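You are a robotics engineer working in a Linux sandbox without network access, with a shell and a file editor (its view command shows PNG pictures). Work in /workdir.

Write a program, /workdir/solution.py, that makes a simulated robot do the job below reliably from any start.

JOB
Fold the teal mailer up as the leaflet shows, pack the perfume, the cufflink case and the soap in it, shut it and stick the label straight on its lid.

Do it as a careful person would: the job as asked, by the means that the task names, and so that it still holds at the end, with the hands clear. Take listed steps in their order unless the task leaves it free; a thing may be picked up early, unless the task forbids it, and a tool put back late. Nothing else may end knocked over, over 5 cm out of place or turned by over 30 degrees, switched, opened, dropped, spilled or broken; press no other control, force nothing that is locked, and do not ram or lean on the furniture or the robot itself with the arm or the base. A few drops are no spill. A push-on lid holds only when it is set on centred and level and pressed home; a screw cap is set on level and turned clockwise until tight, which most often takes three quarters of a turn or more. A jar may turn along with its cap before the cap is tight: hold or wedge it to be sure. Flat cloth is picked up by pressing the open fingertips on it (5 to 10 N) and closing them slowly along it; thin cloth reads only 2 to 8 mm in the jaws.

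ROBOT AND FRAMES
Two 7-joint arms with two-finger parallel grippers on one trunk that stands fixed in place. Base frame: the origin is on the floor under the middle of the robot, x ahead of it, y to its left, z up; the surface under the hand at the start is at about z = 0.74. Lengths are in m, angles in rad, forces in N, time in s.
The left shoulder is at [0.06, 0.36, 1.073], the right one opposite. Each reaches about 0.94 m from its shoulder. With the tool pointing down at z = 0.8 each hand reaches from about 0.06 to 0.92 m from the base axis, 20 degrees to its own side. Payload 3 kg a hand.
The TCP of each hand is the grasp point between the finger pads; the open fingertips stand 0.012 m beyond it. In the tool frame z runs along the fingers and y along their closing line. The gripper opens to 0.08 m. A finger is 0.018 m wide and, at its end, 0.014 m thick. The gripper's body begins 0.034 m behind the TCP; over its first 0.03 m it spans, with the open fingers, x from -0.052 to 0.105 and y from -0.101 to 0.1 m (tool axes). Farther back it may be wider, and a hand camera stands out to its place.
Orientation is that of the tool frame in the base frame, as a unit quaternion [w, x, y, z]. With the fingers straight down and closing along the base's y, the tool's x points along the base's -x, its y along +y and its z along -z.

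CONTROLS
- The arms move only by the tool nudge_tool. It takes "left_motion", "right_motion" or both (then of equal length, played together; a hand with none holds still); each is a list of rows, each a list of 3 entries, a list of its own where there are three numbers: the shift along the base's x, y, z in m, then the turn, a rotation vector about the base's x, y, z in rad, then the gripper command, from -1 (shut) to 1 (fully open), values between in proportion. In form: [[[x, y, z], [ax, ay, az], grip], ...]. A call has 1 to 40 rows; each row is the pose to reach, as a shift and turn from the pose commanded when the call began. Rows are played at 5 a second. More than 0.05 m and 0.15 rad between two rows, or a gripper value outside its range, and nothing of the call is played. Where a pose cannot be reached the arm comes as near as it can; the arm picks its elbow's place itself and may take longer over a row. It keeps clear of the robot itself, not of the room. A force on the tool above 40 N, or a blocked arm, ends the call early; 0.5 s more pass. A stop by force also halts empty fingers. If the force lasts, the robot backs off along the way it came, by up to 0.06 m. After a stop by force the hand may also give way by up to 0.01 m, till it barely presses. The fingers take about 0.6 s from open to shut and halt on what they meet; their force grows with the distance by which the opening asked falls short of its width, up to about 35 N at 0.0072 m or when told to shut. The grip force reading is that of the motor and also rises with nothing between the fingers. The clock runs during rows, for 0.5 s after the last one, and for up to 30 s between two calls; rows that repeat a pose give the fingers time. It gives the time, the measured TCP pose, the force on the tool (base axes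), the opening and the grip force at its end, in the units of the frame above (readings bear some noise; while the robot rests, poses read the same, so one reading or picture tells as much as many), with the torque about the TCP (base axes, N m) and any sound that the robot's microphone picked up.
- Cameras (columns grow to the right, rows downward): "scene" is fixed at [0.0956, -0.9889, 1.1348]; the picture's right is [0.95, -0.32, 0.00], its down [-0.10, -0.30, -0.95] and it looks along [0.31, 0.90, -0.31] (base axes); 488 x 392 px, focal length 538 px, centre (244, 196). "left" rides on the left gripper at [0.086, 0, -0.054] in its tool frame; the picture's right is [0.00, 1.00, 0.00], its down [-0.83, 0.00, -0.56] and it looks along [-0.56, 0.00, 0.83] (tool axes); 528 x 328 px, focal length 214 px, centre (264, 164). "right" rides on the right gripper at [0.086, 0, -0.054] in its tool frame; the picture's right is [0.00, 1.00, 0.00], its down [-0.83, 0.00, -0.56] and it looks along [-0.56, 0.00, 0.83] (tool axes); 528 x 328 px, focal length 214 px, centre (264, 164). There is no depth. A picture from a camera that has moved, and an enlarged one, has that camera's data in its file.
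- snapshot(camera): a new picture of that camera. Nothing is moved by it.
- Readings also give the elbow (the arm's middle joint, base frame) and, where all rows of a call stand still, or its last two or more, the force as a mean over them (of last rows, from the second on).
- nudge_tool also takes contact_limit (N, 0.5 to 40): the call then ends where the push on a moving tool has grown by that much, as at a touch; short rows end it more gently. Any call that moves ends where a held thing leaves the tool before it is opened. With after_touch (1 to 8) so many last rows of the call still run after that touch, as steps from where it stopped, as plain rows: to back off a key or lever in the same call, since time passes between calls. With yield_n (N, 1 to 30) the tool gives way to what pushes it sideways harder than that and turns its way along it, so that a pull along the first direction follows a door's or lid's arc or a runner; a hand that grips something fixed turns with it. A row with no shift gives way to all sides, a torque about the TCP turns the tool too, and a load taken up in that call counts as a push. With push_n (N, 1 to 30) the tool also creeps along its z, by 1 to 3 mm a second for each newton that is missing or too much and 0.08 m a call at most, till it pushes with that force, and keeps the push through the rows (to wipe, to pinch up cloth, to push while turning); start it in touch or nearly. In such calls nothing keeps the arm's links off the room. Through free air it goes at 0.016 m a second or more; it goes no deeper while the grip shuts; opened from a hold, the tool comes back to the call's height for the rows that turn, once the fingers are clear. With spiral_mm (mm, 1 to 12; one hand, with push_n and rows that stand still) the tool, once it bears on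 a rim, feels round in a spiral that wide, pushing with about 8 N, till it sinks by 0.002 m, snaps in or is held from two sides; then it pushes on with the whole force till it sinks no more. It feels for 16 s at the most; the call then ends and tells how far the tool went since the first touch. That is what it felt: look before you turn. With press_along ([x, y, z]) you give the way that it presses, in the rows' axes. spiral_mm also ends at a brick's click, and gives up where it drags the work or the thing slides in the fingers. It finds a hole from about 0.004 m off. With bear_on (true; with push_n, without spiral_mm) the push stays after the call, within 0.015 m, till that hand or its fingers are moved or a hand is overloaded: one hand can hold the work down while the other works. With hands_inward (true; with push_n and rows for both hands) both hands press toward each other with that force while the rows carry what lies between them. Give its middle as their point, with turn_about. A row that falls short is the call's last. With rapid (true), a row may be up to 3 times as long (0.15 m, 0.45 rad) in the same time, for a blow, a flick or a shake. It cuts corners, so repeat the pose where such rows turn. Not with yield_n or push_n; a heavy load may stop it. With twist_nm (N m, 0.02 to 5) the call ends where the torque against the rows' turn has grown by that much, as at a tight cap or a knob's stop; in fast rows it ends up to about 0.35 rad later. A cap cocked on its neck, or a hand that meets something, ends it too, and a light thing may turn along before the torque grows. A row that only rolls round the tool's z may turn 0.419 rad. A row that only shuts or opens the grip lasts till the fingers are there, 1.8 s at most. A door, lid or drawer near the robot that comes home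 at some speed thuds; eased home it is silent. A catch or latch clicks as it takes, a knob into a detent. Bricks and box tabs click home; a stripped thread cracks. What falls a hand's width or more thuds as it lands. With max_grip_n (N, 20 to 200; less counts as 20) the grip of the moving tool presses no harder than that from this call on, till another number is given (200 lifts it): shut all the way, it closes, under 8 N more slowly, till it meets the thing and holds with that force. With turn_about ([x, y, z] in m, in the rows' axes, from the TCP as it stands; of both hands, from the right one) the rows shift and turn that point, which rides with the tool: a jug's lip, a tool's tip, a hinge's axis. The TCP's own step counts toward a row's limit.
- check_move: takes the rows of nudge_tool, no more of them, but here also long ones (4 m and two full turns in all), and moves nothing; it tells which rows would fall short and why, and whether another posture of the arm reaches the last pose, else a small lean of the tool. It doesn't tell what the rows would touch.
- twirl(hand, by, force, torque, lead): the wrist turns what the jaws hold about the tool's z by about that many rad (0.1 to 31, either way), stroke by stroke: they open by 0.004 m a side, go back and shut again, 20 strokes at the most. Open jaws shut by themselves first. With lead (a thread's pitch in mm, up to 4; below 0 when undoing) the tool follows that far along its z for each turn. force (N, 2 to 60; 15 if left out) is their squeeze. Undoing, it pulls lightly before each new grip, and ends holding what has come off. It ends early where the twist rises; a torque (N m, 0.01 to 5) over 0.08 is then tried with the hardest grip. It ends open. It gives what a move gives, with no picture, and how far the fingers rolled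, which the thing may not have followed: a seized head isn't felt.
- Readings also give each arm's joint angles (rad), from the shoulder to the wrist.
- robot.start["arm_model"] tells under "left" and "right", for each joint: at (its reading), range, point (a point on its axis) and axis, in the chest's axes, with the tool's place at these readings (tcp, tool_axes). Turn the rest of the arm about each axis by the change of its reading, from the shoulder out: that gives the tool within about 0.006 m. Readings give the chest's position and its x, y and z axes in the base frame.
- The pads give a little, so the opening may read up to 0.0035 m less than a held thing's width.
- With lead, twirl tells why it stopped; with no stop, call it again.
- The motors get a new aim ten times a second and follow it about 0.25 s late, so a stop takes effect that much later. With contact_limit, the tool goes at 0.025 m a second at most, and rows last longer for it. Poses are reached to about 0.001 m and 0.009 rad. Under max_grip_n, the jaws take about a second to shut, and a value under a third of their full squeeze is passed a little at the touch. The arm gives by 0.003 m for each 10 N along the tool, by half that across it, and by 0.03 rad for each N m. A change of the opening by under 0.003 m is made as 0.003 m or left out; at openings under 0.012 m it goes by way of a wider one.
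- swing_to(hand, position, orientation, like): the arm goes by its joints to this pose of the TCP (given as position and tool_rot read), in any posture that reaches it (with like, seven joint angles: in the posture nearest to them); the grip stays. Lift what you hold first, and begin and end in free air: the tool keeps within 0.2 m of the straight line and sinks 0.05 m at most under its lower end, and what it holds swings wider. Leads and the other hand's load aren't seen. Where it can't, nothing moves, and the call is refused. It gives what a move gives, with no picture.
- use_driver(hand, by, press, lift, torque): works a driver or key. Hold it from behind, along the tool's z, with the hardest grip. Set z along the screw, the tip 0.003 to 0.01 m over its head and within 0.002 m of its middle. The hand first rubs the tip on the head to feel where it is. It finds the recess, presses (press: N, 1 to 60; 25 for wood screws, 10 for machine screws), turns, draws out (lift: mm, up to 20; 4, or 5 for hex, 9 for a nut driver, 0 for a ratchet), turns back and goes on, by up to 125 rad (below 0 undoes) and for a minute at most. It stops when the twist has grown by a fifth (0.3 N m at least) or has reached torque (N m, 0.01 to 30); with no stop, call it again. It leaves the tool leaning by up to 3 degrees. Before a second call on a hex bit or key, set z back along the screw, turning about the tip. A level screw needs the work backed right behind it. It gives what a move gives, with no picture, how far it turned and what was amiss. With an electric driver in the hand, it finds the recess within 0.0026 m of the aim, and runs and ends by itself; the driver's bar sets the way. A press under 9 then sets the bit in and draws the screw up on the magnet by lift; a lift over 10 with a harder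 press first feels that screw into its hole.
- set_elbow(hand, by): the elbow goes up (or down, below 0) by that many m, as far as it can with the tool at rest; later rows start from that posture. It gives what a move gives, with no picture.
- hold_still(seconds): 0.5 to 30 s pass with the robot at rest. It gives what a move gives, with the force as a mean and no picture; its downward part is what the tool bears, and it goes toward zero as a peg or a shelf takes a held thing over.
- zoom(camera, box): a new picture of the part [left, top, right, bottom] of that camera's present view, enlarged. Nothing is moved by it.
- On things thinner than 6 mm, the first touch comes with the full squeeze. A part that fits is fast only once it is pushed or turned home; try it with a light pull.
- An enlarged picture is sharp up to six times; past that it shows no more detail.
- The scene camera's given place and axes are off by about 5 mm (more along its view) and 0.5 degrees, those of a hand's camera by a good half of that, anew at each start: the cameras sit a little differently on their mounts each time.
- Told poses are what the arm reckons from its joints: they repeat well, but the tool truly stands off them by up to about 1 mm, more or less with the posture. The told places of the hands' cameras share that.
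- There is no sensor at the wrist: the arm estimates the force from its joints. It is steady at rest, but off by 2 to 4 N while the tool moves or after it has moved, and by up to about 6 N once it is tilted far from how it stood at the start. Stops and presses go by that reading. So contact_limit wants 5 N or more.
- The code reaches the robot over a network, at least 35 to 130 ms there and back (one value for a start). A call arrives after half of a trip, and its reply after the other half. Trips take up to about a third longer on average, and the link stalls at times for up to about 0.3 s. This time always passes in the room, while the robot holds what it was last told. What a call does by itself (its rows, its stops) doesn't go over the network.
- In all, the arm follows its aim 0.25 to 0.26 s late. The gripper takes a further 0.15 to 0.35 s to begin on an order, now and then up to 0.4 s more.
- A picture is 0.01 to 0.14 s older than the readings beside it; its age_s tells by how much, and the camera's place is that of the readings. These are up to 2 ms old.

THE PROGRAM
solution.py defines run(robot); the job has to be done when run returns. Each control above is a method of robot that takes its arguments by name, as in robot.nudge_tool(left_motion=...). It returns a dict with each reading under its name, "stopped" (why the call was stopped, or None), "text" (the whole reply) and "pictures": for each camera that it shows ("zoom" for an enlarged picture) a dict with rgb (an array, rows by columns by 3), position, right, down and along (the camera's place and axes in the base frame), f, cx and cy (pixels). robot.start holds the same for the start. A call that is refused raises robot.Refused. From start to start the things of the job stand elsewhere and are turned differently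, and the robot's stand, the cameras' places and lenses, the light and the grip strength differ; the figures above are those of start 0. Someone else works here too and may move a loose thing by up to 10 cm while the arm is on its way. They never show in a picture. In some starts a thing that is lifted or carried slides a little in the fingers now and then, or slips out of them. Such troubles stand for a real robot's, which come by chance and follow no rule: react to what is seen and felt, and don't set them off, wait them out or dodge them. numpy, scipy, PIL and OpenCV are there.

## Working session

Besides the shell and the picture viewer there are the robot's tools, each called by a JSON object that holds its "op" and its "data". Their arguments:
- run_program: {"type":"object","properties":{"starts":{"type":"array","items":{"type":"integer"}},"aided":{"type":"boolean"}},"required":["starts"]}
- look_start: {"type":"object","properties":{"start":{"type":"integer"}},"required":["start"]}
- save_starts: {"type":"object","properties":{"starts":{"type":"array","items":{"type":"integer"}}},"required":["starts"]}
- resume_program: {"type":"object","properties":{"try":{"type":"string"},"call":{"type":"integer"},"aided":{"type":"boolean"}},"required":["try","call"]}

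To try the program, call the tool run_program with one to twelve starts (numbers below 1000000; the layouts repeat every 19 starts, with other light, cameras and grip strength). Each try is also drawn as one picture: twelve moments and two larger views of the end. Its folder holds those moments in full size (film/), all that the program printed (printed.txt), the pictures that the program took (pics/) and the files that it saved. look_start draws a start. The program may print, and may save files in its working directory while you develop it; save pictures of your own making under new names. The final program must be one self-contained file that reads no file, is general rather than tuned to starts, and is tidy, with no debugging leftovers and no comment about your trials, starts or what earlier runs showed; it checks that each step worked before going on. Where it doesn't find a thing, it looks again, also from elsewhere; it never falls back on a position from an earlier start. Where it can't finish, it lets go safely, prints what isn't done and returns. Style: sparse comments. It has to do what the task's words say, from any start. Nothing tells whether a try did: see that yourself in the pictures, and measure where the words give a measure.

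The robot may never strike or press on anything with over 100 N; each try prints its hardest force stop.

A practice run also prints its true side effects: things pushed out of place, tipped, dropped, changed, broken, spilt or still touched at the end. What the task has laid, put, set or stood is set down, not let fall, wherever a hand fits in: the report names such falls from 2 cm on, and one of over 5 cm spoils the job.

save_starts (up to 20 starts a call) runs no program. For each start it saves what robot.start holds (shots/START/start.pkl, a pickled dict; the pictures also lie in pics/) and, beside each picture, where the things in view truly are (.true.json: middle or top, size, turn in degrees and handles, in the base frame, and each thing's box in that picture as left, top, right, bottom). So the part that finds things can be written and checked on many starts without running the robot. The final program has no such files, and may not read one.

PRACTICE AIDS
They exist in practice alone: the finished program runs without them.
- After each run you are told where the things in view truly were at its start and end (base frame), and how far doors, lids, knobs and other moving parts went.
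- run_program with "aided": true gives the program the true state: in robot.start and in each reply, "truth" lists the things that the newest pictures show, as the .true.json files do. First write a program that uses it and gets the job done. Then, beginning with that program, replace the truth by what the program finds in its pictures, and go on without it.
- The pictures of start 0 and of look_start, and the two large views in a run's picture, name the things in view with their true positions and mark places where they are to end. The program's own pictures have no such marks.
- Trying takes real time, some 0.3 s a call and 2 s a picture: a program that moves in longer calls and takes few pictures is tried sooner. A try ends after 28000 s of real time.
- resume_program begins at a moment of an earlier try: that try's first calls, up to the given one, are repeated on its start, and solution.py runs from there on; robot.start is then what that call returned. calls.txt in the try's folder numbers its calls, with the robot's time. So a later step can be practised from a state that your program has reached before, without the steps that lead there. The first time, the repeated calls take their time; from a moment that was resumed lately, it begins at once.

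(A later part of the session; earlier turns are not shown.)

```bash
cd /workdir; ls; ls dev runs; wc -l dev/*.py
```

```text
dev
last
mk
pics
py
runs
shots
solution.py
start0
zs
dev:
core0.py
dbg.py
e1.py
e2.py
e3.py
geo.py
ls_starts.py
maps.py
model.py
mont.py
off.py
ops.py
rect.py

runs:
002_start6
003_start11
004_start6
005_start6
006_start6
007_start6
008_start6
009_start6
010_start6
011_start6
012_start6
013_start6
014_start6
015_start6
016_start12
017_start12
018_start12
019_start12
020_start12
021_start6
022_start6
023_start6
024_start6
025_start6
026_start6
027_start6
  176 dev/core0.py
   41 dev/dbg.py
   40 dev/e1.py
   16 dev/e2.py
   22 dev/e3.py
   14 dev/geo.py
   11 dev/ls_starts.py
   27 dev/maps.py
   76 dev/model.py
   14 dev/mont.py
   74 dev/off.py
   84 dev/ops.py
   18 dev/rect.py
  613 total
```

```bash
cd /workdir; cat dev/core0.py; cat dev/dbg.py; cat mk py last zs
```

```text
import numpy as np
from scipy.spatial.transform import Rotation as Rot

HANDS = ("left", "right")
TIP = 12.4


def rot(axis, deg):
    a = np.array({"x": (1, 0, 0), "y": (0, 1, 0), "z": (0, 0, 1)}[axis] if isinstance(axis, str) else axis, float)
    return Rot.from_rotvec(a / np.linalg.norm(a) * np.radians(deg)).as_matrix()


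def sind(a):
    return np.sin(np.radians(a))


def cosd(a):
    return np.cos(np.radians(a))


def down(cam, *leans):
    """Fingers down, camera toward azimuth cam; each lean (azimuth, angle) tips the wrist that way."""
    R = rot("z", cam) @ np.diag([1.0, -1.0, -1.0])
    for az, ang in leans:
        R = rot((-sind(az), cosd(az), 0), ang) @ R
    return R


class Trouble(Exception):
    pass


class Pose:
    """TCP (mm), tool axes and jaw opening (mm)."""

    def __init__(self, p, R, w=0.0):
        self.p, self.R, self.w = np.array(p, float), R, w

    def shifted(self, d):
        return Pose(self.p + d, self.R, self.w)

    def up(self, dz):
        return self.shifted((0, 0, dz))

    def jaws(self, w):
        return Pose(self.p, self.R, w)

    def toward(self, o, t):
        v = Rot.from_matrix(o.R @ self.R.T).as_rotvec()
        return Pose(self.p + (o.p - self.p) * t, Rot.from_rotvec(v * t).as_matrix() @ self.R, self.w + (o.w - self.w) * t)

    def gap(self, o):
        return np.linalg.norm(o.p - self.p), Rot.from_matrix(o.R @ self.R.T).magnitude()


class Frame:
    """A frame on the table; with side -1 its x is mirrored."""

    def __init__(self, o, yaw, side=1):
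        self.o, self.yaw, self.side = np.array(o, float), yaw, side
        self.R = rot("z", yaw) @ np.diag([side, 1.0, 1.0])

    def facing(self, side):
        return Frame(self.o, self.yaw, side)

    def world(self, p):
        return np.asarray(p, float) @ self.R.T + self.o

    def local(self, p):
        return (np.asarray(p, float) - self.o) @ self.R

    def pose(self, p, R, w=0.0, at=(0, 0, 0)):
        """The pose that puts the tool point `at` (from the fingertips' middle) on the local point p."""
        p = np.asarray(p, float) - R @ (np.array(at, float) + (0, 0, TIP))
        return Pose(self.world(p), self.R @ R @ np.diag([1.0, self.side, 1.0]), w)


class Chain:
    """Kinematics of one arm, in mm."""

    def __init__(self, start, h):
        m = start["arm_model"][h]
        C, c = np.array(start["chest axes"]).T, np.array(start["chest position"])
        self.at, self.range = np.array(m["at"]), np.array(m["range"])
        self.point = (np.array(m["point"]) @ C.T + c) * 1000
        self.axis = np.array(m["axis"]) @ C.T
        self.axis /= np.linalg.norm(self.axis, axis=1)[:, None]
        self.tcp, self.R = (C @ m["tcp"] + c) * 1000, C @ np.array(m["tool_axes"]).T

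    def forward(self, q):
        R, t, points, axes = np.eye(3), np.zeros(3), [], []
        for p, a, Q in zip(self.point, self.axis, Rot.from_rotvec(self.axis * (q - self.at)[:, None]).as_matrix()):
            points.append(R @ p + t)
            axes.append(R @ a)
            t, R = t + R @ (p - Q @ p), R @ Q
        return R @ self.tcp + t, R @ self.R, np.array(points), np.array(axes)

    def follow(self, q, pose, steps=3):
        q = np.array(q, float)
        for _ in range(steps):
            p, R, points, axes = self.forward(q)
            J = np.vstack([np.cross(axes, p - points).T / 300, axes.T])
            e = np.r_[(pose.p - p) / 300, Rot.from_matrix(pose.R @ R.T).as_rotvec()]
            q += J.T @ np.linalg.solve(J @ J.T + 1e-3 * np.eye(6), e)
        return q

    def margin(self, q):
        return np.minimum(q - self.range[:, 0], self.range[:, 1] - q)


class Arms:
    def __init__(self, robot):
        self.robot, self.last = robot, robot.start
        self.cmd = {h: self.measured(h) for h in HANDS}
        self.chain = {h: Chain(robot.start, h) for h in HANDS}

    def joints(self, h):
        return np.array(self.last[h + "_joint angles"])

    def route(self, h, a, b, n=6):
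        """Poses from a to b that lean the tool directly and roll it the way its last joint allows."""
        lean = Rot.align_vectors([b.R[:, 2]], [a.R[:, 2]])[0].as_rotvec()
        short = np.degrees(Rot.from_matrix((Rot.from_rotvec(lean).as_matrix() @ a.R).T @ b.R).as_rotvec()[2])
        q = self.joints(h)
        sense = np.sign(self.chain[h].axis[6] @ self.chain[h].R[:, 2])
        wound = q[6] + q[4] * np.cos(q[5]) - self.chain[h].range[6].mean()
        roll = min((short, short - 360 * np.sign(short)), key=lambda r: abs(wound + sense * np.radians(r)))
        n = int(max(np.linalg.norm(b.p - a.p) / 40, np.hypot(np.linalg.norm(lean), np.radians(roll)) / 0.135)) + 1
        return [Pose(a.p + (b.p - a.p) * t, Rot.from_rotvec(lean * t).as_matrix() @ a.R @ rot("z", roll * t), b.w)
                for t in np.arange(1, n + 1) / n]

    def measured(self, h):
        w, x, y, z = self.last[h + "_tool_rot"]
        return Pose(np.array(self.last[h + "_position"]) * 1000, Rot.from_quat([x, y, z, w]).as_matrix(),
                    min(80.0, max(0.0, self.last[h + "_width"] * 1000)))

    def force(self, h):
        return np.array(self.last.get(h + "_mean force", self.last[h + "_wrist_force"]))

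    def rows(self, h, poses):
        c = self.cmd[h]
        return [[((q.p - c.p) / 1000).tolist(), Rot.from_matrix(q.R @ c.R.T).as_rotvec().tolist(),
                 float(np.clip(q.w / 40 - 1, -1, 1))] for q in poses]

    def move(self, paths, step=40.0, turn=0.14, **opts):
        paths = {h: p if isinstance(p, list) else [p] for h, p in paths.items()}
        n = max(len(p) for p in paths.values())
        paths = {h: [self.cmd[h]] + p + p[-1:] * (n - len(p)) for h, p in paths.items()}
        fine = {h: [] for h in paths}
        for i in range(n):
            gaps = np.array([p[i].gap(p[i + 1]) for p in paths.values()])
            k = max(1, int(np.ceil((gaps / (step, turn)).max() - 1e-6)))
            for h, p in paths.items():
                fine[h] += [p[i].toward(p[i + 1], (j + 1) / k).jaws(p[i + 1].w) for j in range(k)]
        for i in range(0, len(next(iter(fine.values()))), 40):
            part = {h: f[i:i + 40] for h, f in fine.items()}
            self.last = self.robot.nudge_tool(**{h + "_motion": self.rows(h, f) for h, f in part.items()}, **opts)
            short = "out of reach" in self.last["text"]
            for h, f in part.items():
                self.cmd[h] = f[-1]
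            for h in HANDS:
                now = self.measured(h).jaws(self.cmd[h].w)
                off = now.gap(self.cmd[h])[0] > 1.3 + 1.0 * max(0, np.linalg.norm(self.force(h)) - 1.5)
                if off or (h in part and (short or self.last["stopped"])):
                    if off: print('resync',h,np.round(now.p-self.cmd[h].p,1))
                    self.cmd[h] = now
            if short or (self.last["stopped"] and "contact_limit" not in opts):
                raise Trouble(extra(self.last))
            if self.last["stopped"]:
                return False
        return True

    def swing(self, h, q, **kw):
        x, y, z, w = Rot.from_matrix(q.R).as_quat()
        self.last = self.robot.swing_to(hand=h, position=(q.p / 1000).tolist(), orientation=[w, x, y, z], **kw)
        self.cmd[h] = q.jaws(self.cmd[h].w)

KNOWN=('stops so far','enlarged','time_s','left_','right_','chest','left joints allow','right joints allow')
def extra(r):
    return ' | '.join(l for l in r['text'].split('\n') if not l.startswith(KNOWN))
def truth(r):
    return {t['name'].replace('teal mailer ',''):t for t in r.get('truth',[])}
def ab(n): return ''.join(w[0] for w in n.split()).upper() if n!='lid' else 'LID'
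def angles(r):
    T=truth(r);m=T.get('teal mailer')
    s=' '.join(f"{ab(n)}={t['now']:.0f}" for n,t in T.items() if 'now' in t and abs(t['now'])>.5)
    return s+(f" M={[round(v*1000) for v in m['centre']]},{m['yaw']},{m['tilt']}" if m else '')
def tframe(r):
    m=truth(r)['teal mailer'];return Frame([m['centre'][0]*1000,m['centre'][1]*1000,740],m['yaw'])
def log(A,tag,hands=HANDS):
    s=f"{tag} t={A.last['time_s']}"
    for h in hands:
        m=A.measured(h);c=A.cmd[h]
        s+=f" {h[0]}:e={np.round(m.p-c.p,1).tolist()},{np.degrees(m.gap(c)[1]):.1f} F={np.round(A.force(h),1).tolist()}"
    print(s.replace(', ',','),angles(A.last),extra(A.last))
def zoomat(A,X,r_mm,cam='scene'):
    if cam=='scene':
        if not hasattr(A,'sc'): A.sc=(A.robot.start['pictures'].get('scene') or A.robot.snapshot(camera='scene')['pictures']['scene'])
        p=A.sc
    else: p=A.robot.snapshot(camera=cam)['pictures'][cam]
    d=np.array(X)/1000-p['position'];z=d@p['along'];u=np.array([d@p['right'],d@p['down']])/z*p['f']+[p['cx'],p['cy']]
    H,W=p['rgb'].shape[:2];r=min(r_mm/1000/z*p['f'],H/2-1);rx=r*W/H
    u=np.clip(u,[rx,r],[W-rx,H-r])
    return A.robot.zoom(camera=cam,box=[int(u[0]-rx),int(u[1]-r),int(u[0]+rx),int(u[1]+r)])
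def ease(q,hs=(25,10,4,1.5,0)): return [q.up(h) for h in hs]
def peek(A,X,r,cam='scene'):
    A.last['truth']=zoomat(A,X,r,cam).get('truth',[])
class Rec:
    def __init__(s,r): s.r=r;s.start=r.start;s.Refused=r.Refused;s.n=0;s.f=open('replies.txt','w')
    def __getattr__(s,k):
        def f(**kw):
            s.n+=1;o=getattr(s.r,k)(**kw);s.f.write(f'== {s.n} {k}\n'+o.get('text','')+'\n');s.f.flush();return o
        return f
def run(robot):
    robot=Rec(robot);A=Arms(robot)
    try: main(A,robot)
    except Trouble as e: print('TROUBLE call',robot.n,e)
#!/bin/bash
cd /workdir; cat dev/core0.py dev/dbg.py "$@" > solution.py
#!/bin/bash
cd /workdir; PYTHONPATH=/workdir/dev:$PYTHONPATH python3 "$@"
#!/bin/bash
cd /workdir; ls -d runs/* | tail -${1:-1} | head -1
#!/bin/bash
cd /workdir; python3 dev/mont.py /tmp/m.png ${1:-3} ${2:-1} $(./last)/pics/*_zoom.png
```

```bash
cd /workdir; cat dev/ops.py; cat dev/e1.py; cat dev/e3.py
```

```text
def pry(F, hinge, y, r, w=0.0, top=30):
    """A finger's flat side bears on a flap's edge and carries it up."""
    P = lambda x, z: F.pose((x, y, z), down(-90), w, (0, 13.6 + w / 2, 0))
    return ([P(hinge + r + 8, z) for z in (30, 12, 4, 1, 0)] + [P(hinge + r, 0)]
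            + [P(hinge + (r - 5 + a / 30) * cosd(a), (r - 5 + a / 30) * sind(a)) for a in (0, 0, 3, 8, 15, 22, 30, 40, 49, 58) if a <= top])


def behind(F, rows):
    return [F.pose((x, 59 + r * cosd(a) + 14 * sind(a), r * sind(a) - 14 * cosd(a)), down(180 + az, (az, lean)))
            for a, r, x, az, lean in rows]


BACK1 = ((21, 120, 83, 0, 67), (30, 115, 83, 0, 74), (45, 110, 83, 0, 78), (60, 100, 83, 3, 78), (75, 90, 82, 14, 75),
         (90, 78, 80, 28, 70), (104, 68, 76, 40, 65))
BACK2 = ((45, 105, 83, 0, 78), (60, 100, 83, 3, 78), (75, 90, 82, 14, 75), (90, 78, 80, 28, 70), (105, 66, 76, 40, 62),
         (120, 56, 70, 45, 50), (132, 52, 64, 45, 40), (143, 50, 62, 45, 35))


def back_path(F):
    return pry(F, 80, 190, 51, top=58) + [F.pose(p, down(cam, (0, lean))) for *p, cam, lean in (
        (150, 190, 35, -100, 5), (150, 180, 10, 180, 42), (126, 175, 7, 180, 42), (112, 205, 10, 180, 48), (98, 170, 14, 180, 54),
        (90, 205, 17, 180, 58), (84, 180, 21, 180, 61))]


def press(q, by=9):
    return [q.up(h) for h in (25, 10, 4, 1.5, 0, -3, -6, -9, -12) if h >= -by]


def front_path(F):
    P = lambda y, z, lean=0: F.pose((60, y, z), down(0, (0, lean)), 0, (0, -13.6, 0))
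    path = [P(-128, z) for z in (30, 12, 4, 1, 0)] + [P(-119.5, 0)]
    path += [P(-59 - (55.5 + a / 30) * cosd(a), (55.5 + a / 30) * sind(a)) for a in (0, 0, 3, 8, 15, 22, 30, 40, 49, 58)]
    path += [P(-110, 45), P(-126, 22), P(-123, 7)]
    path += [P(-59 - 60 * cosd(a), 60 * sind(a) - 13, max(0, a - 40) / 2) for a in (22, 35, 48, 62, 76, 90)]
    return path + [P(-59 - 47 * cosd(a), 47 * sind(a) + 2, 25) for a in (104, 118, 130, 138, 143)]


def ear_pose(F, end, a, R, r=45, z=30):
    """The shut fingers against the outer face of an ear that is folded by a; end is 1 at the back."""
    Q = rot("x", -10 * end)
    along, out = Q @ (cosd(a), -end * sind(a), 0), Q @ (sind(a), end * cosd(a), 0)
    reach = np.abs(out @ R)[:2] @ (8.8, 13.6) + 1.5
    return F.pose((87.5, 59 * end, 0) + Q @ (0, 0, z) + r * along + reach * out, R)


EAR_B = ((-16, 0, 0, 42), (0, 0, 0, 43), (20, 0, 0, 44), (40, 0, 0, 45), (58, -12, 0, 42), (74, -38, 0, 30), (88, -70, 0, 12),
         (102, -88, 0, 0), (116, -90, -90, 6), (128, -90, -90, 11), (138, -90, -90, 15))
EAR_F = (-22, 0, 20, 40, 60, 80, 100, 116, 128, 136)


def back_ear(F):
    return [ear_pose(F, 1, a, down(cam, (az, lean)), 47, 32) for a, cam, az, lean in EAR_B]


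def front_ear(F):
    return [ear_pose(F, -1, a, down(-90), 42, 33) for a in EAR_F]


def pinch_pose(F):
    return F.pose((-52, -59, 42), down(180, (180, 36)), 0)


def side_pry(F):
    P = lambda x, z: F.pose((x, -5, z), down(-90), 0, (0, 13.6, 0))
    path = [P(226, z) for z in (30, 12, 4, 1, 0)] + [P(217.5, 0)]
    path += [P(155 + (57.5 + a / 40) * cosd(a), (57.5 + a / 40) * sind(a)) for a in (0, 0, 3, 8, 15, 22, 30, 40, 50, 60, 70, 78)]
    return path + [P(200, 55), P(226, 25), P(222, 7)]


def side_curl(F):
    path = []
    for a, b, r, w in ((3, 25, 59, 0), (12, 38, 59, 0), (25, 55, 59, 0), (38, 75, 59, 0), (50, 92, 44, 0), (63, 108, 44, 0),
                       (76, 125, 44, 0), (86, 142, 42, 0), (92, 160, 39, 0), (93, 180, 36, 0)):
        x = 90.7 + 61 * cosd(a) + 6.5 * cosd((a + b) / 2) + r * cosd(b)
        z = 3 + 61 * sind(a) + 6.5 * sind((a + b) / 2) + r * sind(b) - 17 * (b < 90)
        path.append(F.pose((x, -2, z), down(-90, (0, max(0, b - 100) / 6)), 38, (0, 32.6, 0)))
    return path


def side_shut(F):
    return [F.pose((x, -2, z), down(-90, (0, lean)), w, (0, -w / 2, 0)) for x, z, lean, w in
            ((94, 42, 8, 38), (93, 25, 0, 38), (93, 25, 0, 30), (93, 25, 0, 22), (92.5, 25, 0, 15), (91, 25, 0, 7))]
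def main(A,robot):
    W,H='left','right'
    F=tframe(robot.start).facing(-1)
    P=back_path(F);h=F.pose((-70,-30,3),down(-90),80)
    A.move({W:A.route(W,A.cmd[W],P[0].up(60)),H:A.route(H,A.cmd[H],h.up(80))})
    peek(A,F.world((0,80,40)),170)
    A.move({W:P[:5],H:press(h)});log(A,'hold')
    A.move({W:P[5:-5]});log(A,'pry')
    for q in P[-5:]: A.move({W:q},step=10);log(A,'roll',[W])
    peek(A,F.world((0,80,40)),170)
    B=behind(F,BACK1)
    for i,q in enumerate(B): A.move({W:q},step=15);log(A,f'b{i}',[W])
    peek(A,F.world((0,80,60)),170)
    A.move({W:behind(F,BACK2[3::-1]+((35,110,160,0,60),))},step=25);log(A,'rel')
    F=tframe(A.last).facing(-1)
    d=np.array((480,-60,740))-F.o
    g=F.pose((0,55,9),down(-90),80)
    A.move({H:[h,h.up(8),g.shifted(F.R@(0,-10,0))],W:A.cmd[W].up(100)})
    A.move({H:[g,g.shifted(F.R@(0,40,0))]},step=10);log(A,'slid')
    A.move({H:A.cmd[H].up(20)});log(A,'off')
    F=tframe(A.last).facing(-1)
    h=F.pose((-110,28,3),down(-90),80);P=front_pry(F)
    A.move({W:A.route(W,A.cmd[W],F.pose((200,-100,120),down(0)))+[P[0].up(40)],H:h.up(25)})
    A.move({W:P[:5],H:press(h)});log(A,'hold')
    A.move({W:P[5:]});log(A,'pry')
    P=front_push(F)
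    for i,q in enumerate(P): A.move({W:q},step=10);log(A,f'f{i}',[W])
    peek(A,F.world((0,0,60)),170)
    A.move({W:P[-1:]*25})
    A.move({W:[P[-3].up(10),P[-4].up(40),P[-4].up(80)]},step=20);log(A,'rel')
    A.move({H:[h.up(0),h.up(80)]});log(A,'off')
    F=tframe(A.last).facing(-1)
    h=F.pose((-203,0,3),down(180),76);B=behind(F,((35,110,170,0,66),(33,110,95,0,74))+BACK2)
    A.move({H:A.route(H,A.cmd[H],h.up(80)),W:A.route(W,A.cmd[W],F.pose((230,60,130),down(180,(0,40))))})
    A.move({H:press(h),W:B[0]});log(A,'hold')
    for i,q in enumerate(B[1:]): A.move({W:q},step=15);log(A,f'B{i}',[W])
    peek(A,F.world((0,0,60)),170)
    A.move({W:B[-1:]*30});log(A,'held')
    A.move({W:B[-2:3:-1]+behind(F,((60,90,170,10,65),))},step=25);log(A,'rel')
    peek(A,F.world((0,0,60)),170);log(A,'end')
def ears(A,F,W):
    P=back_ear(F);out=F.R@(60,0,30)
    A.move({W:A.route(W,A.cmd[W],P[0].shifted(out))+P[:1]})
    for i in(3,6,9,11): A.move({W:P[max(1,i-3):i]},step=12);log(A,f'be{i}',[W])
    A.move({W:P[-1:]*6+[P[-2].up(15),P[-3].up(45),P[-4].up(50)]});log(A,'rel',[W])
    P=front_ear(F)
    A.move({W:[P[0].up(55),P[0]]})
    for i in(4,7,10): A.move({W:P[i-3:i]},step=12);log(A,f'fe{i}',[W])
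    A.move({W:P[-1:]*6+[P[-2].up(15),P[-3].up(45)]});log(A,'rel')
def main(A,robot):
    W,H='left','right'
    F=tframe(robot.start).facing(-1)
    A.move({H:A.cmd[H].up(40)});h=F.pose((-203,0,3),down(180),76)
    A.move({H:press(h),W:A.route(W,A.cmd[W],F.pose((260,60,130),down(-90)))})
    peek(A,F.world((40,0,30)),70,'left')
    ears(A,F,W)
    A.move({H:[h,h.up(90)]})
    W,H=H,W;F=tframe(A.last);g=pinch_pose(F);o=g.shifted(F.R@(0,-8,0))
    A.move({H:A.route(H,A.cmd[H],o.jaws(36).up(45))+[o.jaws(36),o,o,o,o,g,g.up(-1.5),g.up(-3)]});log(A,'pinch')
    peek(A,F.world((60,0,30)),120)
    ears(A,F,W)
    peek(A,F.world((60,0,30)),120)
```

```bash
cd /workdir; cat dev/model.py; cat dev/off.py
```

```text
"""offline shapes + distances"""
import numpy as np, pickle, re, ast
from scipy.spatial import ConvexHull
def box(x,y,z): return np.array([[a,b,c] for a in x for b in y for c in z],float)
def ring(c,ax,r,n=12):
    ax=np.array(ax,float);u=np.cross(ax,[.3,.5,.8]);u/=np.linalg.norm(u);v=np.cross(ax,u)
    t=np.arange(n)*2*np.pi/n;return np.array(c)+r*(np.cos(t)[:,None]*u+np.sin(t)[:,None]*v)
def cyl(a,b,r,r2=None):
    a,b=np.array(a,float),np.array(b,float);ax=(b-a)/np.linalg.norm(b-a);return np.vstack([ring(a,ax,r),ring(b,ax,r2 or r)])
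def hand_parts(w):
    P={}
    for s,n in ((1,'+'),(-1,'-')):
        h=w/2
        P['tip'+n]=np.vstack([box((-5.3,5.3),(s*h,s*(h+13.5)),(0,)),box((-7.8,7.8),(s*h,s*(h+13.5)),(-1,)),box((-8.8,8.8),(s*h,s*(h+13.5)),(-3.5,-18))])
        P['fin'+n]=np.vstack([box((-8.8,8.8),(s*(h+7),s*(h+15)),(-18,)),box((-10.5,10.5),(s*(h+10),s*(h+24.5)),(-35,-47))])
    P['body']=np.vstack([box((-17,17),(-92,92),(-46.5,)),box((-20,20),(-101,101),(-56,)),box((-29,29),(-96,96),(-118,))])
    P['cw']=box((-52,-30),(-16,16),(-58,-98))
    P['cam']=np.array([[x,y,z] for y in(-13,13) for x,z in((90,-61),(109,-83),(88,-97),(73,-75))],float)
    P['stalk']=np.array([[x,y,z] for y in(-6,6) for x,z in((78,-80),(82,-89),(28,-110),(26,-99))],float)
    P['l7']=cyl((0,0,-125),(0,0,-168),44)
    P['knob']=np.vstack([box((-37,37),(-80,-30),(-133,-165)),box((-22,22),(-92,),(-133,-152))])
    P['cable']=box((-20,8),(40,97),(-118,-138))
    P['l6']=np.vstack([cyl((0,0,-168),(0,0,-285),45),ring((0,0,-302),(0,0,1),30)])
    return P
def hand_world(q,TIP=12.4):
    t=q.p+q.R[:,2]*TIP
    return {k:v@q.R.T+t for k,v in hand_parts(q.w).items()}
def arm_world(ch,j,w,Pose):
    p,R,pts,ax=ch.forward(np.array(j));P=hand_world(Pose(p,R,w))
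    W=pts[4];a5=ax[4]*np.sign(ax[4]@(W-pts[3]));a6=ax[5];T=p-R[:,2]*207
    P['w6']=np.vstack([ring(W-55*a6,a6,30),ring(W-35*a6,a6,48),ring(W+40*a6,a6,48),ring(T,(T-W)/np.linalg.norm(T-W),43)])
    P['lobe']=np.vstack([ring(W+40*a6,a6,52),ring(W+85*a6,a6,45),ring(W-60*a5+128*a6,a6,25),ring(W-200*a5+50*a6,a5,35)])
    P['fore']=cyl(W-160*a5,W-400*a5,56)
    P['elb']=cyl(pts[3]-90*ax[3],pts[3]+90*ax[3],56)
    P['upper']=cyl(pts[0]-[0,0,330],pts[0]+[0,0,40],85)
    P['up2']=cyl(pts[0],pts[2],62)
    return P
def gjk(A,B):
    """distance between hulls (0 if they cross)"""
    from scipy.optimize import nnls
    S=[A.mean(0)-B.mean(0)];v=S[0]
    for _ in range(40):
        w=A[np.argmin(A@v)]-B[np.argmax(B@v)]
        if v@v-v@w<1e-3*np.sqrt(v@v): break
        S.append(w);Q=np.array(S)
        l=nnls(np.vstack([Q.T,np.full(len(S),1e4)]),[0,0,0,1e4])[0];l/=l.sum()
        v=l@Q;S=[s for s,k in zip(S,l) if k>1e-9]
        if v@v<1e-3: return 0.0
    return float(np.sqrt(v@v))
_D=np.random.RandomState(0).randn(600,3);_D/=np.linalg.norm(_D,axis=1)[:,None]
def depth(A,B):
    N=np.vstack([_D,ConvexHull(A).equations[:,:3],-ConvexHull(B).equations[:,:3]])
    return float(((A@N.T).max(0)-(B@N.T).min(0)).min())
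def near(PA,PB,cut=40):
    out=[]
    sb={k:(v.mean(0),np.linalg.norm(v-v.mean(0),axis=1).max()) for k,v in PB.items()}
    for a,A in PA.items():
        ca=A.mean(0);ra=np.linalg.norm(A-ca,axis=1).max()
        for b,B in PB.items():
            v=ca-sb[b][0];n=np.linalg.norm(v)
            if n-ra-sb[b][1]>cut or ((A@v).min()-(B@v).max())/n>cut: continue
            d=gjk(A,B)
            if d==0: d=-depth(A,B)
            if d<cut: out.append((round(d,1),a,b))
    return sorted(out)
def replies(f):
    out=[]
    for blk in open(f).read().split('== ')[1:]:
        d={'text':blk,'n':int(blk.split()[0])}
        for l in blk.split('\n'):
            if ': ' in l:
                k,v=l.split(': ',1)
                try: d[k]=ast.literal_eval(v)
                except Exception: pass
        out.append(d)
    return out
"""offline mailer model, checks and drawing"""
import sys,pickle,numpy as np,cv2
sys.path.insert(0,'/workdir/dev')
from core0 import *
from model import *
def sym(h): return h+[(-x,y) for x,y in h[::-1]]
# name: parent, hinge point, axis, outline
PAN={'base':(None,None,None,sym([(90.7,-59),(90.7,59)])),
 'FW':('base',(0,-59),(-1,0),sym([(87.5,-119.5),(87.5,-59)])),
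 'BW':('base',(0,59),(1,0),sym([(87.5,59),(87.5,120)])),
 'LID':('BW',(0,120),(1,0),sym([(80,120),(80,234.5)])),
 'TF':('LID',(0,234.5),(1,0),sym([(75,234.5),(75,270),(69,283),(55,288.5)]))}
for s,n in((1,'R'),(-1,'L')):
    m=lambda h:[(s*x,y) for x,y in h]
    ear=[(87.5,62),(142,62),(142,102),(118,116),(87.5,117)]
    PAN[n+'FE']=('FW',(s*87.5,0),(0,-s),m([(x,-y) for x,y in ear]))
    PAN[n+'BE']=('BW',(s*87.5,0),(0,-s),m(ear))
    PAN[n+'OW']=('base',(s*90.7,0),(0,-s),m([(90.7,-60),(152,-60),(152,60),(90.7,60)]))
    PAN[n+'WT']=(n+'OW',(s*152,0),(0,-s),m([(152,-56),(158.5,-56),(158.5,56),(152,56)]))
    PAN[n+'IW']=(n+'WT',(s*158.5,0),(0,-s),m([(158.5,-56),(217.5,-53),(220,-43),(220,43),(217.5,53),(158.5,56)]))
    PAN[n+'LW']=('LID',(s*79.5,0),(0,-s),m([(80,122),(100,125),(118,138),(131,170),(131,209),(80,227)]))
def mailer(F,**ang):
    T={'base':(np.eye(3),np.zeros(3))};out={}
    for n,(par,p,a,o) in PAN.items():
        if par:
            Q=rot((*a,0),ang.get(n,0));p=np.array((*p,1.5));R,t=T[par];T[n]=R@Q,t+R@(p-Q@p)
        R,t=T[n];out[n]=F.world(np.array([(x,y,z) for x,y in o for z in(0,3)])@R.T+t)
    return out
ST=pickle.load(open('/workdir/shots/12/start.pkl','rb'))
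CH={h:Chain(ST,h) for h in HANDS}
def hw(q): return hand_world(q)
def low(q):
    P=hw(q);k=min(P,key=lambda k:P[k][:,2].min());return k,round(P[k][:,2].min()-740,1)
def fmt(l,n=4): return ' '.join(f'{a}/{b}:{d:.0f}' for d,a,b in l[:n])
def track(h,poses,q=None):
    """joints along a path from the start posture"""
    ch=CH[h];q=np.array(ch.at if q is None else q);p,R,*_=ch.forward(q);a=Pose(p,R);out=[]
    for b in poses:
        n=int(max(np.array(a.gap(b))/(30,.12)))+1
        for j in range(n): q=ch.follow(q,a.toward(b,(j+1)/n))
        out.append(q);a=b
    return out
def lim(h,q):
    m=CH[h].margin(q);return f'j{m.argmin()+1}:{m.min():.2f}'
def draw(F,scenes,views=('xz','yz','xy'),S=.8,lim=((-260,260),(-220,300),(-10,270)),f='/tmp/m.png'):
    cols=[(150,130,0),(0,0,220),(0,150,0),(120,120,120)];rows=[]
    for sc in scenes:
        row=[]
        for v in views:
            i,j=['xyz'.index(c) for c in v];W=int((lim[i][1]-lim[i][0])*S);H=int((lim[j][1]-lim[j][0])*S);im=np.full((H,W,3),255,'u1')
            for P,c in zip(sc,cols):
                for k,V in P.items():
                    L=F.local(V);u=np.c_[(L[:,i]-lim[i][0])*S,(lim[j][1]-L[:,j])*S]
                    cv2.polylines(im,[cv2.convexHull((u*8).astype('i4'))],True,c,1,cv2.LINE_AA,3)
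            cv2.rectangle(im,(0,0),(W-1,H-1),(200,200,200));row.append(im)
        H=max(r.shape[0] for r in row);rows.append(np.hstack([np.pad(r,((H-r.shape[0],0),(0,0),(0,0)),constant_values=255) for r in row]))
    k=max(1,1500//rows[0].shape[1]);rows+=[0*rows[0]+255]*(-len(rows)%k)
    cv2.imwrite(f,np.vstack([np.hstack(rows[i:i+k]) for i in range(0,len(rows),k)]))
def selfmotion(h,q,pose,n=14,d=.12):
    ch=CH[h];out=[np.array(q)]
    for sg in(1,-1):
        x=np.array(q);prev=None
        for i in range(n):
            p,R,pts,ax=ch.forward(x);J=np.vstack([np.cross(ax,p-pts).T/300,ax.T]);v=np.linalg.svd(J)[2][-1]
            v=v*(np.sign(v@prev) if prev is not None else sg*np.sign(v[0]-v[2]));prev=v
            x=ch.follow(x+d*v,pose);out=out+[x] if sg>0 else [x]+out
    return out
def chk(F,tag,P,H,angs,pre=(),skip=()):
  W,O=('left','right') if F.side<0 else ('right','left')
  Q=track(W,list(pre)+P);qh=track(O,[H.up(100),H])[-1];print(tag,'H',lim(O,qh));AH=arm_world(CH[O],qh,H.w,Pose);sc=[]
  for a,p,q in zip(angs,P[-len(angs):],Q[-len(angs):]):
    M=mailer(F,**a);AW=arm_world(CH[W],q,p.w,Pose);sc.append((M,AW,AH))
    print(list(a.values())[:3],lim(W,q),np.round(q[4:],1),low(p)[0],float(low(p)[1]),'W:',fmt(near(hw(p),M,10)),'| H:',fmt(near({k:v for k,v in hw(H).items() if k[:3]!='tip'},M,8),2),'|',fmt(near(AW,AH,60),1))
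  return sc
```

View /workdir/start0/pics/000_scene.png

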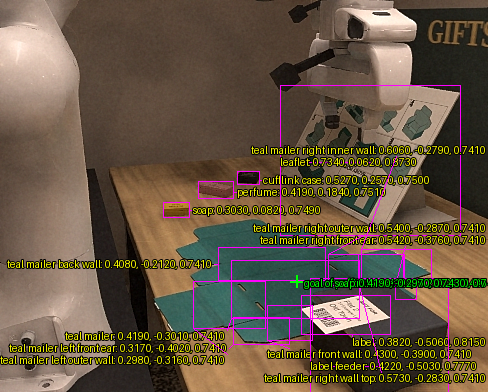

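```bash
cd /workdir; cat dev/maps.py dev/rect.py dev/mont.py; ls pics shots/6 shots/6/pics runs/027_start6 runs/027_start6/pics; cat runs/027_start6/printed.txt | tail -20
```

```text
import json,pickle,glob,numpy as np,cv2
S=0.36
xs=np.arange(950,50,-1/S);ys=np.arange(600,-700,-1/S)
Y,X=np.meshgrid(ys,xs);P=np.stack([X,Y,0*X+740],-1)/1000
def px(p): return (int((600-p[1])*S),int((950-p[0])*S))
tiles=[]
for s in range(19):
    st=pickle.load(open(f'shots/{s}/start.pkl','rb'));o=np.zeros(X.shape+(3,),'u1');T={}
    for c in ('scene','right','left'):
        p=st['pictures'][c];im=p['rgb'][...,::-1].copy()
        d=P-p['position'];z=d@p['along'];u=(d@p['right']/z*p['f']+p['cx']).astype('f4');v=(d@p['down']/z*p['f']+p['cy']).astype('f4')
        w=(z>0)&(u>1)&(u<im.shape[1]-2)&(v>1)&(v<im.shape[0]-2)&(o.sum(-1)==0)
        o[w]=cv2.remap(im,u,v,cv2.INTER_LINEAR)[w]
        j=json.load(open(f'shots/{s}/pics/000_{c}.true.json'));j=j['things'] if isinstance(j,dict) else j
        T.update({t['name']:t for t in j})
    for n in ('teal mailer','perfume','soap','cufflink case','label feeder','leaflet'):
        if n in T:
            t=T[n];a=np.radians(t['yaw']);R=np.array([[np.cos(a),-np.sin(a)],[np.sin(a),np.cos(a)]])
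            q=np.array([[1,1],[1,-1],[-1,-1],[-1,1]])*np.array(t['size'][:2])*500
            if n=='teal mailer':
                h=[(118,-118),(142,-102),(142,-60),(220,-53),(220,53),(142,60),(142,102),(100,122),(131,170),(131,209),(78,230),(75,288)];q=np.array(h+[(-x,y) for x,y in h[::-1]])
            cv2.polylines(o,[np.array([px(v) for v in q@R.T+np.array(t['centre'][:2])*1000])],True,(0,0,255))
    for x in range(200,801,100):
        for y in range(-600,501,100): cv2.circle(o,px((x,y)),1+(y==0 and x==500),(0,255,255),-1)
    cv2.putText(o,str(s),(4,16),0,.6,(255,255,255),2);tiles.append(o)
tiles.append(0*o)
cv2.imwrite('/tmp/m.png',np.vstack([np.hstack(tiles[i:i+4]) for i in range(0,20,4)]))
import json,glob,numpy as np,cv2
c=np.array([0.422,0.006,0.743]);a=np.radians(-109);R=np.array([[np.cos(a),-np.sin(a),0],[np.sin(a),np.cos(a),0],[0,0,1]])
S=3.2
xs=np.arange(-235,235,1/S);ys=np.arange(310,-135,-1/S)
X,Y=np.meshgrid(xs,ys);P=np.stack([X,Y,0*X],-1)/1000@R.T+c
acc=np.zeros(X.shape+(3,));W=np.zeros(X.shape)
for k,f in enumerate(sorted(glob.glob('runs/003_start11/pics/*zoom.png'))[:-1]):
    p=json.load(open(f[:-3]+'json'));im=cv2.imread(f)
    d=P-p['position'];z=d@p['along'];u=(d@p['right']/z*p['f']+p['cx']).astype('f4');v=(d@p['down']/z*p['f']+p['cy']).astype('f4')
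    w=((u>1)&(u<im.shape[1]-2)&(v>1)&(v<im.shape[0]-2))*(1e-9 if k==0 else 1/(1+np.hypot(u-244,v-196)/30)**6)
    acc+=cv2.remap(im,u-.5,v-.5,cv2.INTER_CUBIC)*w[...,None];W+=w
o=np.clip(acc/np.maximum(W,1e-20)[...,None]*1.3,0,255).astype('u1')
for x in range(-220,221,20):
    u=int((x+235)*S);cv2.line(o,(u,0),(u,8),(0,0,255));cv2.putText(o,str(x),(u-14,22),0,.4,(0,0,255))
for y in range(-120,301,20):
    v=int((310-y)*S);cv2.line(o,(0,v),(8,v),(0,0,255));cv2.putText(o,str(y),(10,v+4),0,.4,(0,0,255))
    for x in range(-220,221,20): cv2.circle(o,(int((x+235)*S),v),1,(0,0,255),-1)
cv2.imwrite('/tmp/m.png',o)
import sys
from PIL import Image, ImageDraw
def mont(files,out,cols=3,scale=1.0,labels=None):
    ims=[Image.open(f).convert('RGB') for f in files]
    w=int(max(i.width for i in ims)*scale);h=int(max(i.height for i in ims)*scale)
    rows=(len(ims)+cols-1)//cols
    M=Image.new('RGB',(w*cols,h*rows))
    for k,i in enumerate(ims):
        i=i.resize((int(i.width*scale),int(i.height*scale)),Image.LANCZOS)
        ImageDraw.Draw(i).text((3,3),labels[k] if labels else files[k][-28:],fill=(255,255,0))
        M.paste(i,((k%cols)*w,(k//cols)*h))
    M.save(out)
if __name__=='__main__':
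    mont(sys.argv[4:],sys.argv[1],int(sys.argv[2]),float(sys.argv[3]))
pics:

runs/027_start6:
calls.txt
film
film.png
pics
printed.txt
replies.txt
solution.py

runs/027_start6/pics:
065_zoom.json
065_zoom.png
069_left.json
069_left.png
070_zoom.json
070_zoom.png

shots/6:
pics
start.pkl

shots/6/pics:
000_left.json
000_left.png
000_left.true.json
000_right.json
000_right.png
000_right.true.json
000_scene.json
000_scene.png
000_scene.true.json
resync right [-0.1  0.4 -9.5]
be3 t=97.3 l:e=[0.2,-1.1,-0.4],0.2 F=[2.0,-0.7,0.2] LBE=14 LLW=22 RBE=-1 M=[461, -88, 742],-98.0,0 
be6 t=99.5 l:e=[0.0,-0.7,0.2],0.5 F=[2.2,0.6,-0.1] LBE=72 ROW=2 LLW=22 RBE=-1 M=[461, -88, 745],-98.0,2 
be9 t=101.9 l:e=[-0.2,-0.2,-0.3],0.3 F=[0.4,1.2,-0.5] LBE=114 BW=69 LLW=22 M=[461, -88, 742],-98.0,0 
be11 t=103.1 l:e=[-0.4,-0.2,0.0],0.2 F=[-0.3,0.3,0.4] LBE=133 BW=67 LLW=22 FW=74 M=[461, -88, 742],-98.0,0 
rel t=105.6 l:e=[-0.5,-1.0,-0.4],0.4 F=[0.3,-0.4,0.8] LBE=70 LLW=22 RBE=-1 M=[461, -88, 742],-98.0,0 
fe4 t=108.8 l:e=[-1.0,-0.5,-0.8],0.3 F=[-2.7,-0.1,-0.9] LFE=20 ROW=1 LBE=70 RBE=-1 M=[464, -88, 743],-99.0,1 
fe7 t=110.6 l:e=[0.7,4.4,1.0],0.5 F=[0.0,13.2,4.9] LFE=84 LOW=-2 ROW=2 LWT=1 LBE=70 LIW=1 FW=92 M=[477, -98, 745],-102.0,2 
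resync left [ 9.8 25.2  2.7]
resync right [ 2.1 -5.4  9. ]
TROUBLE call 14 stopped in row 3 (right hand): the force on the tool passed its limit at 53 N (the readings are from after the stop); the commanded pose is now the measured one
```

```bash
cd /workdir; ./py dev/maps.py; cp /tmp/m.png /tmp/maps.png; python3 -c "
from PIL import Image; print(Image.open('/tmp/maps.png').size, Image.open('runs/026_start6/film.png').size)"
```

```text
(1872, 1620) (1280, 1000)
```

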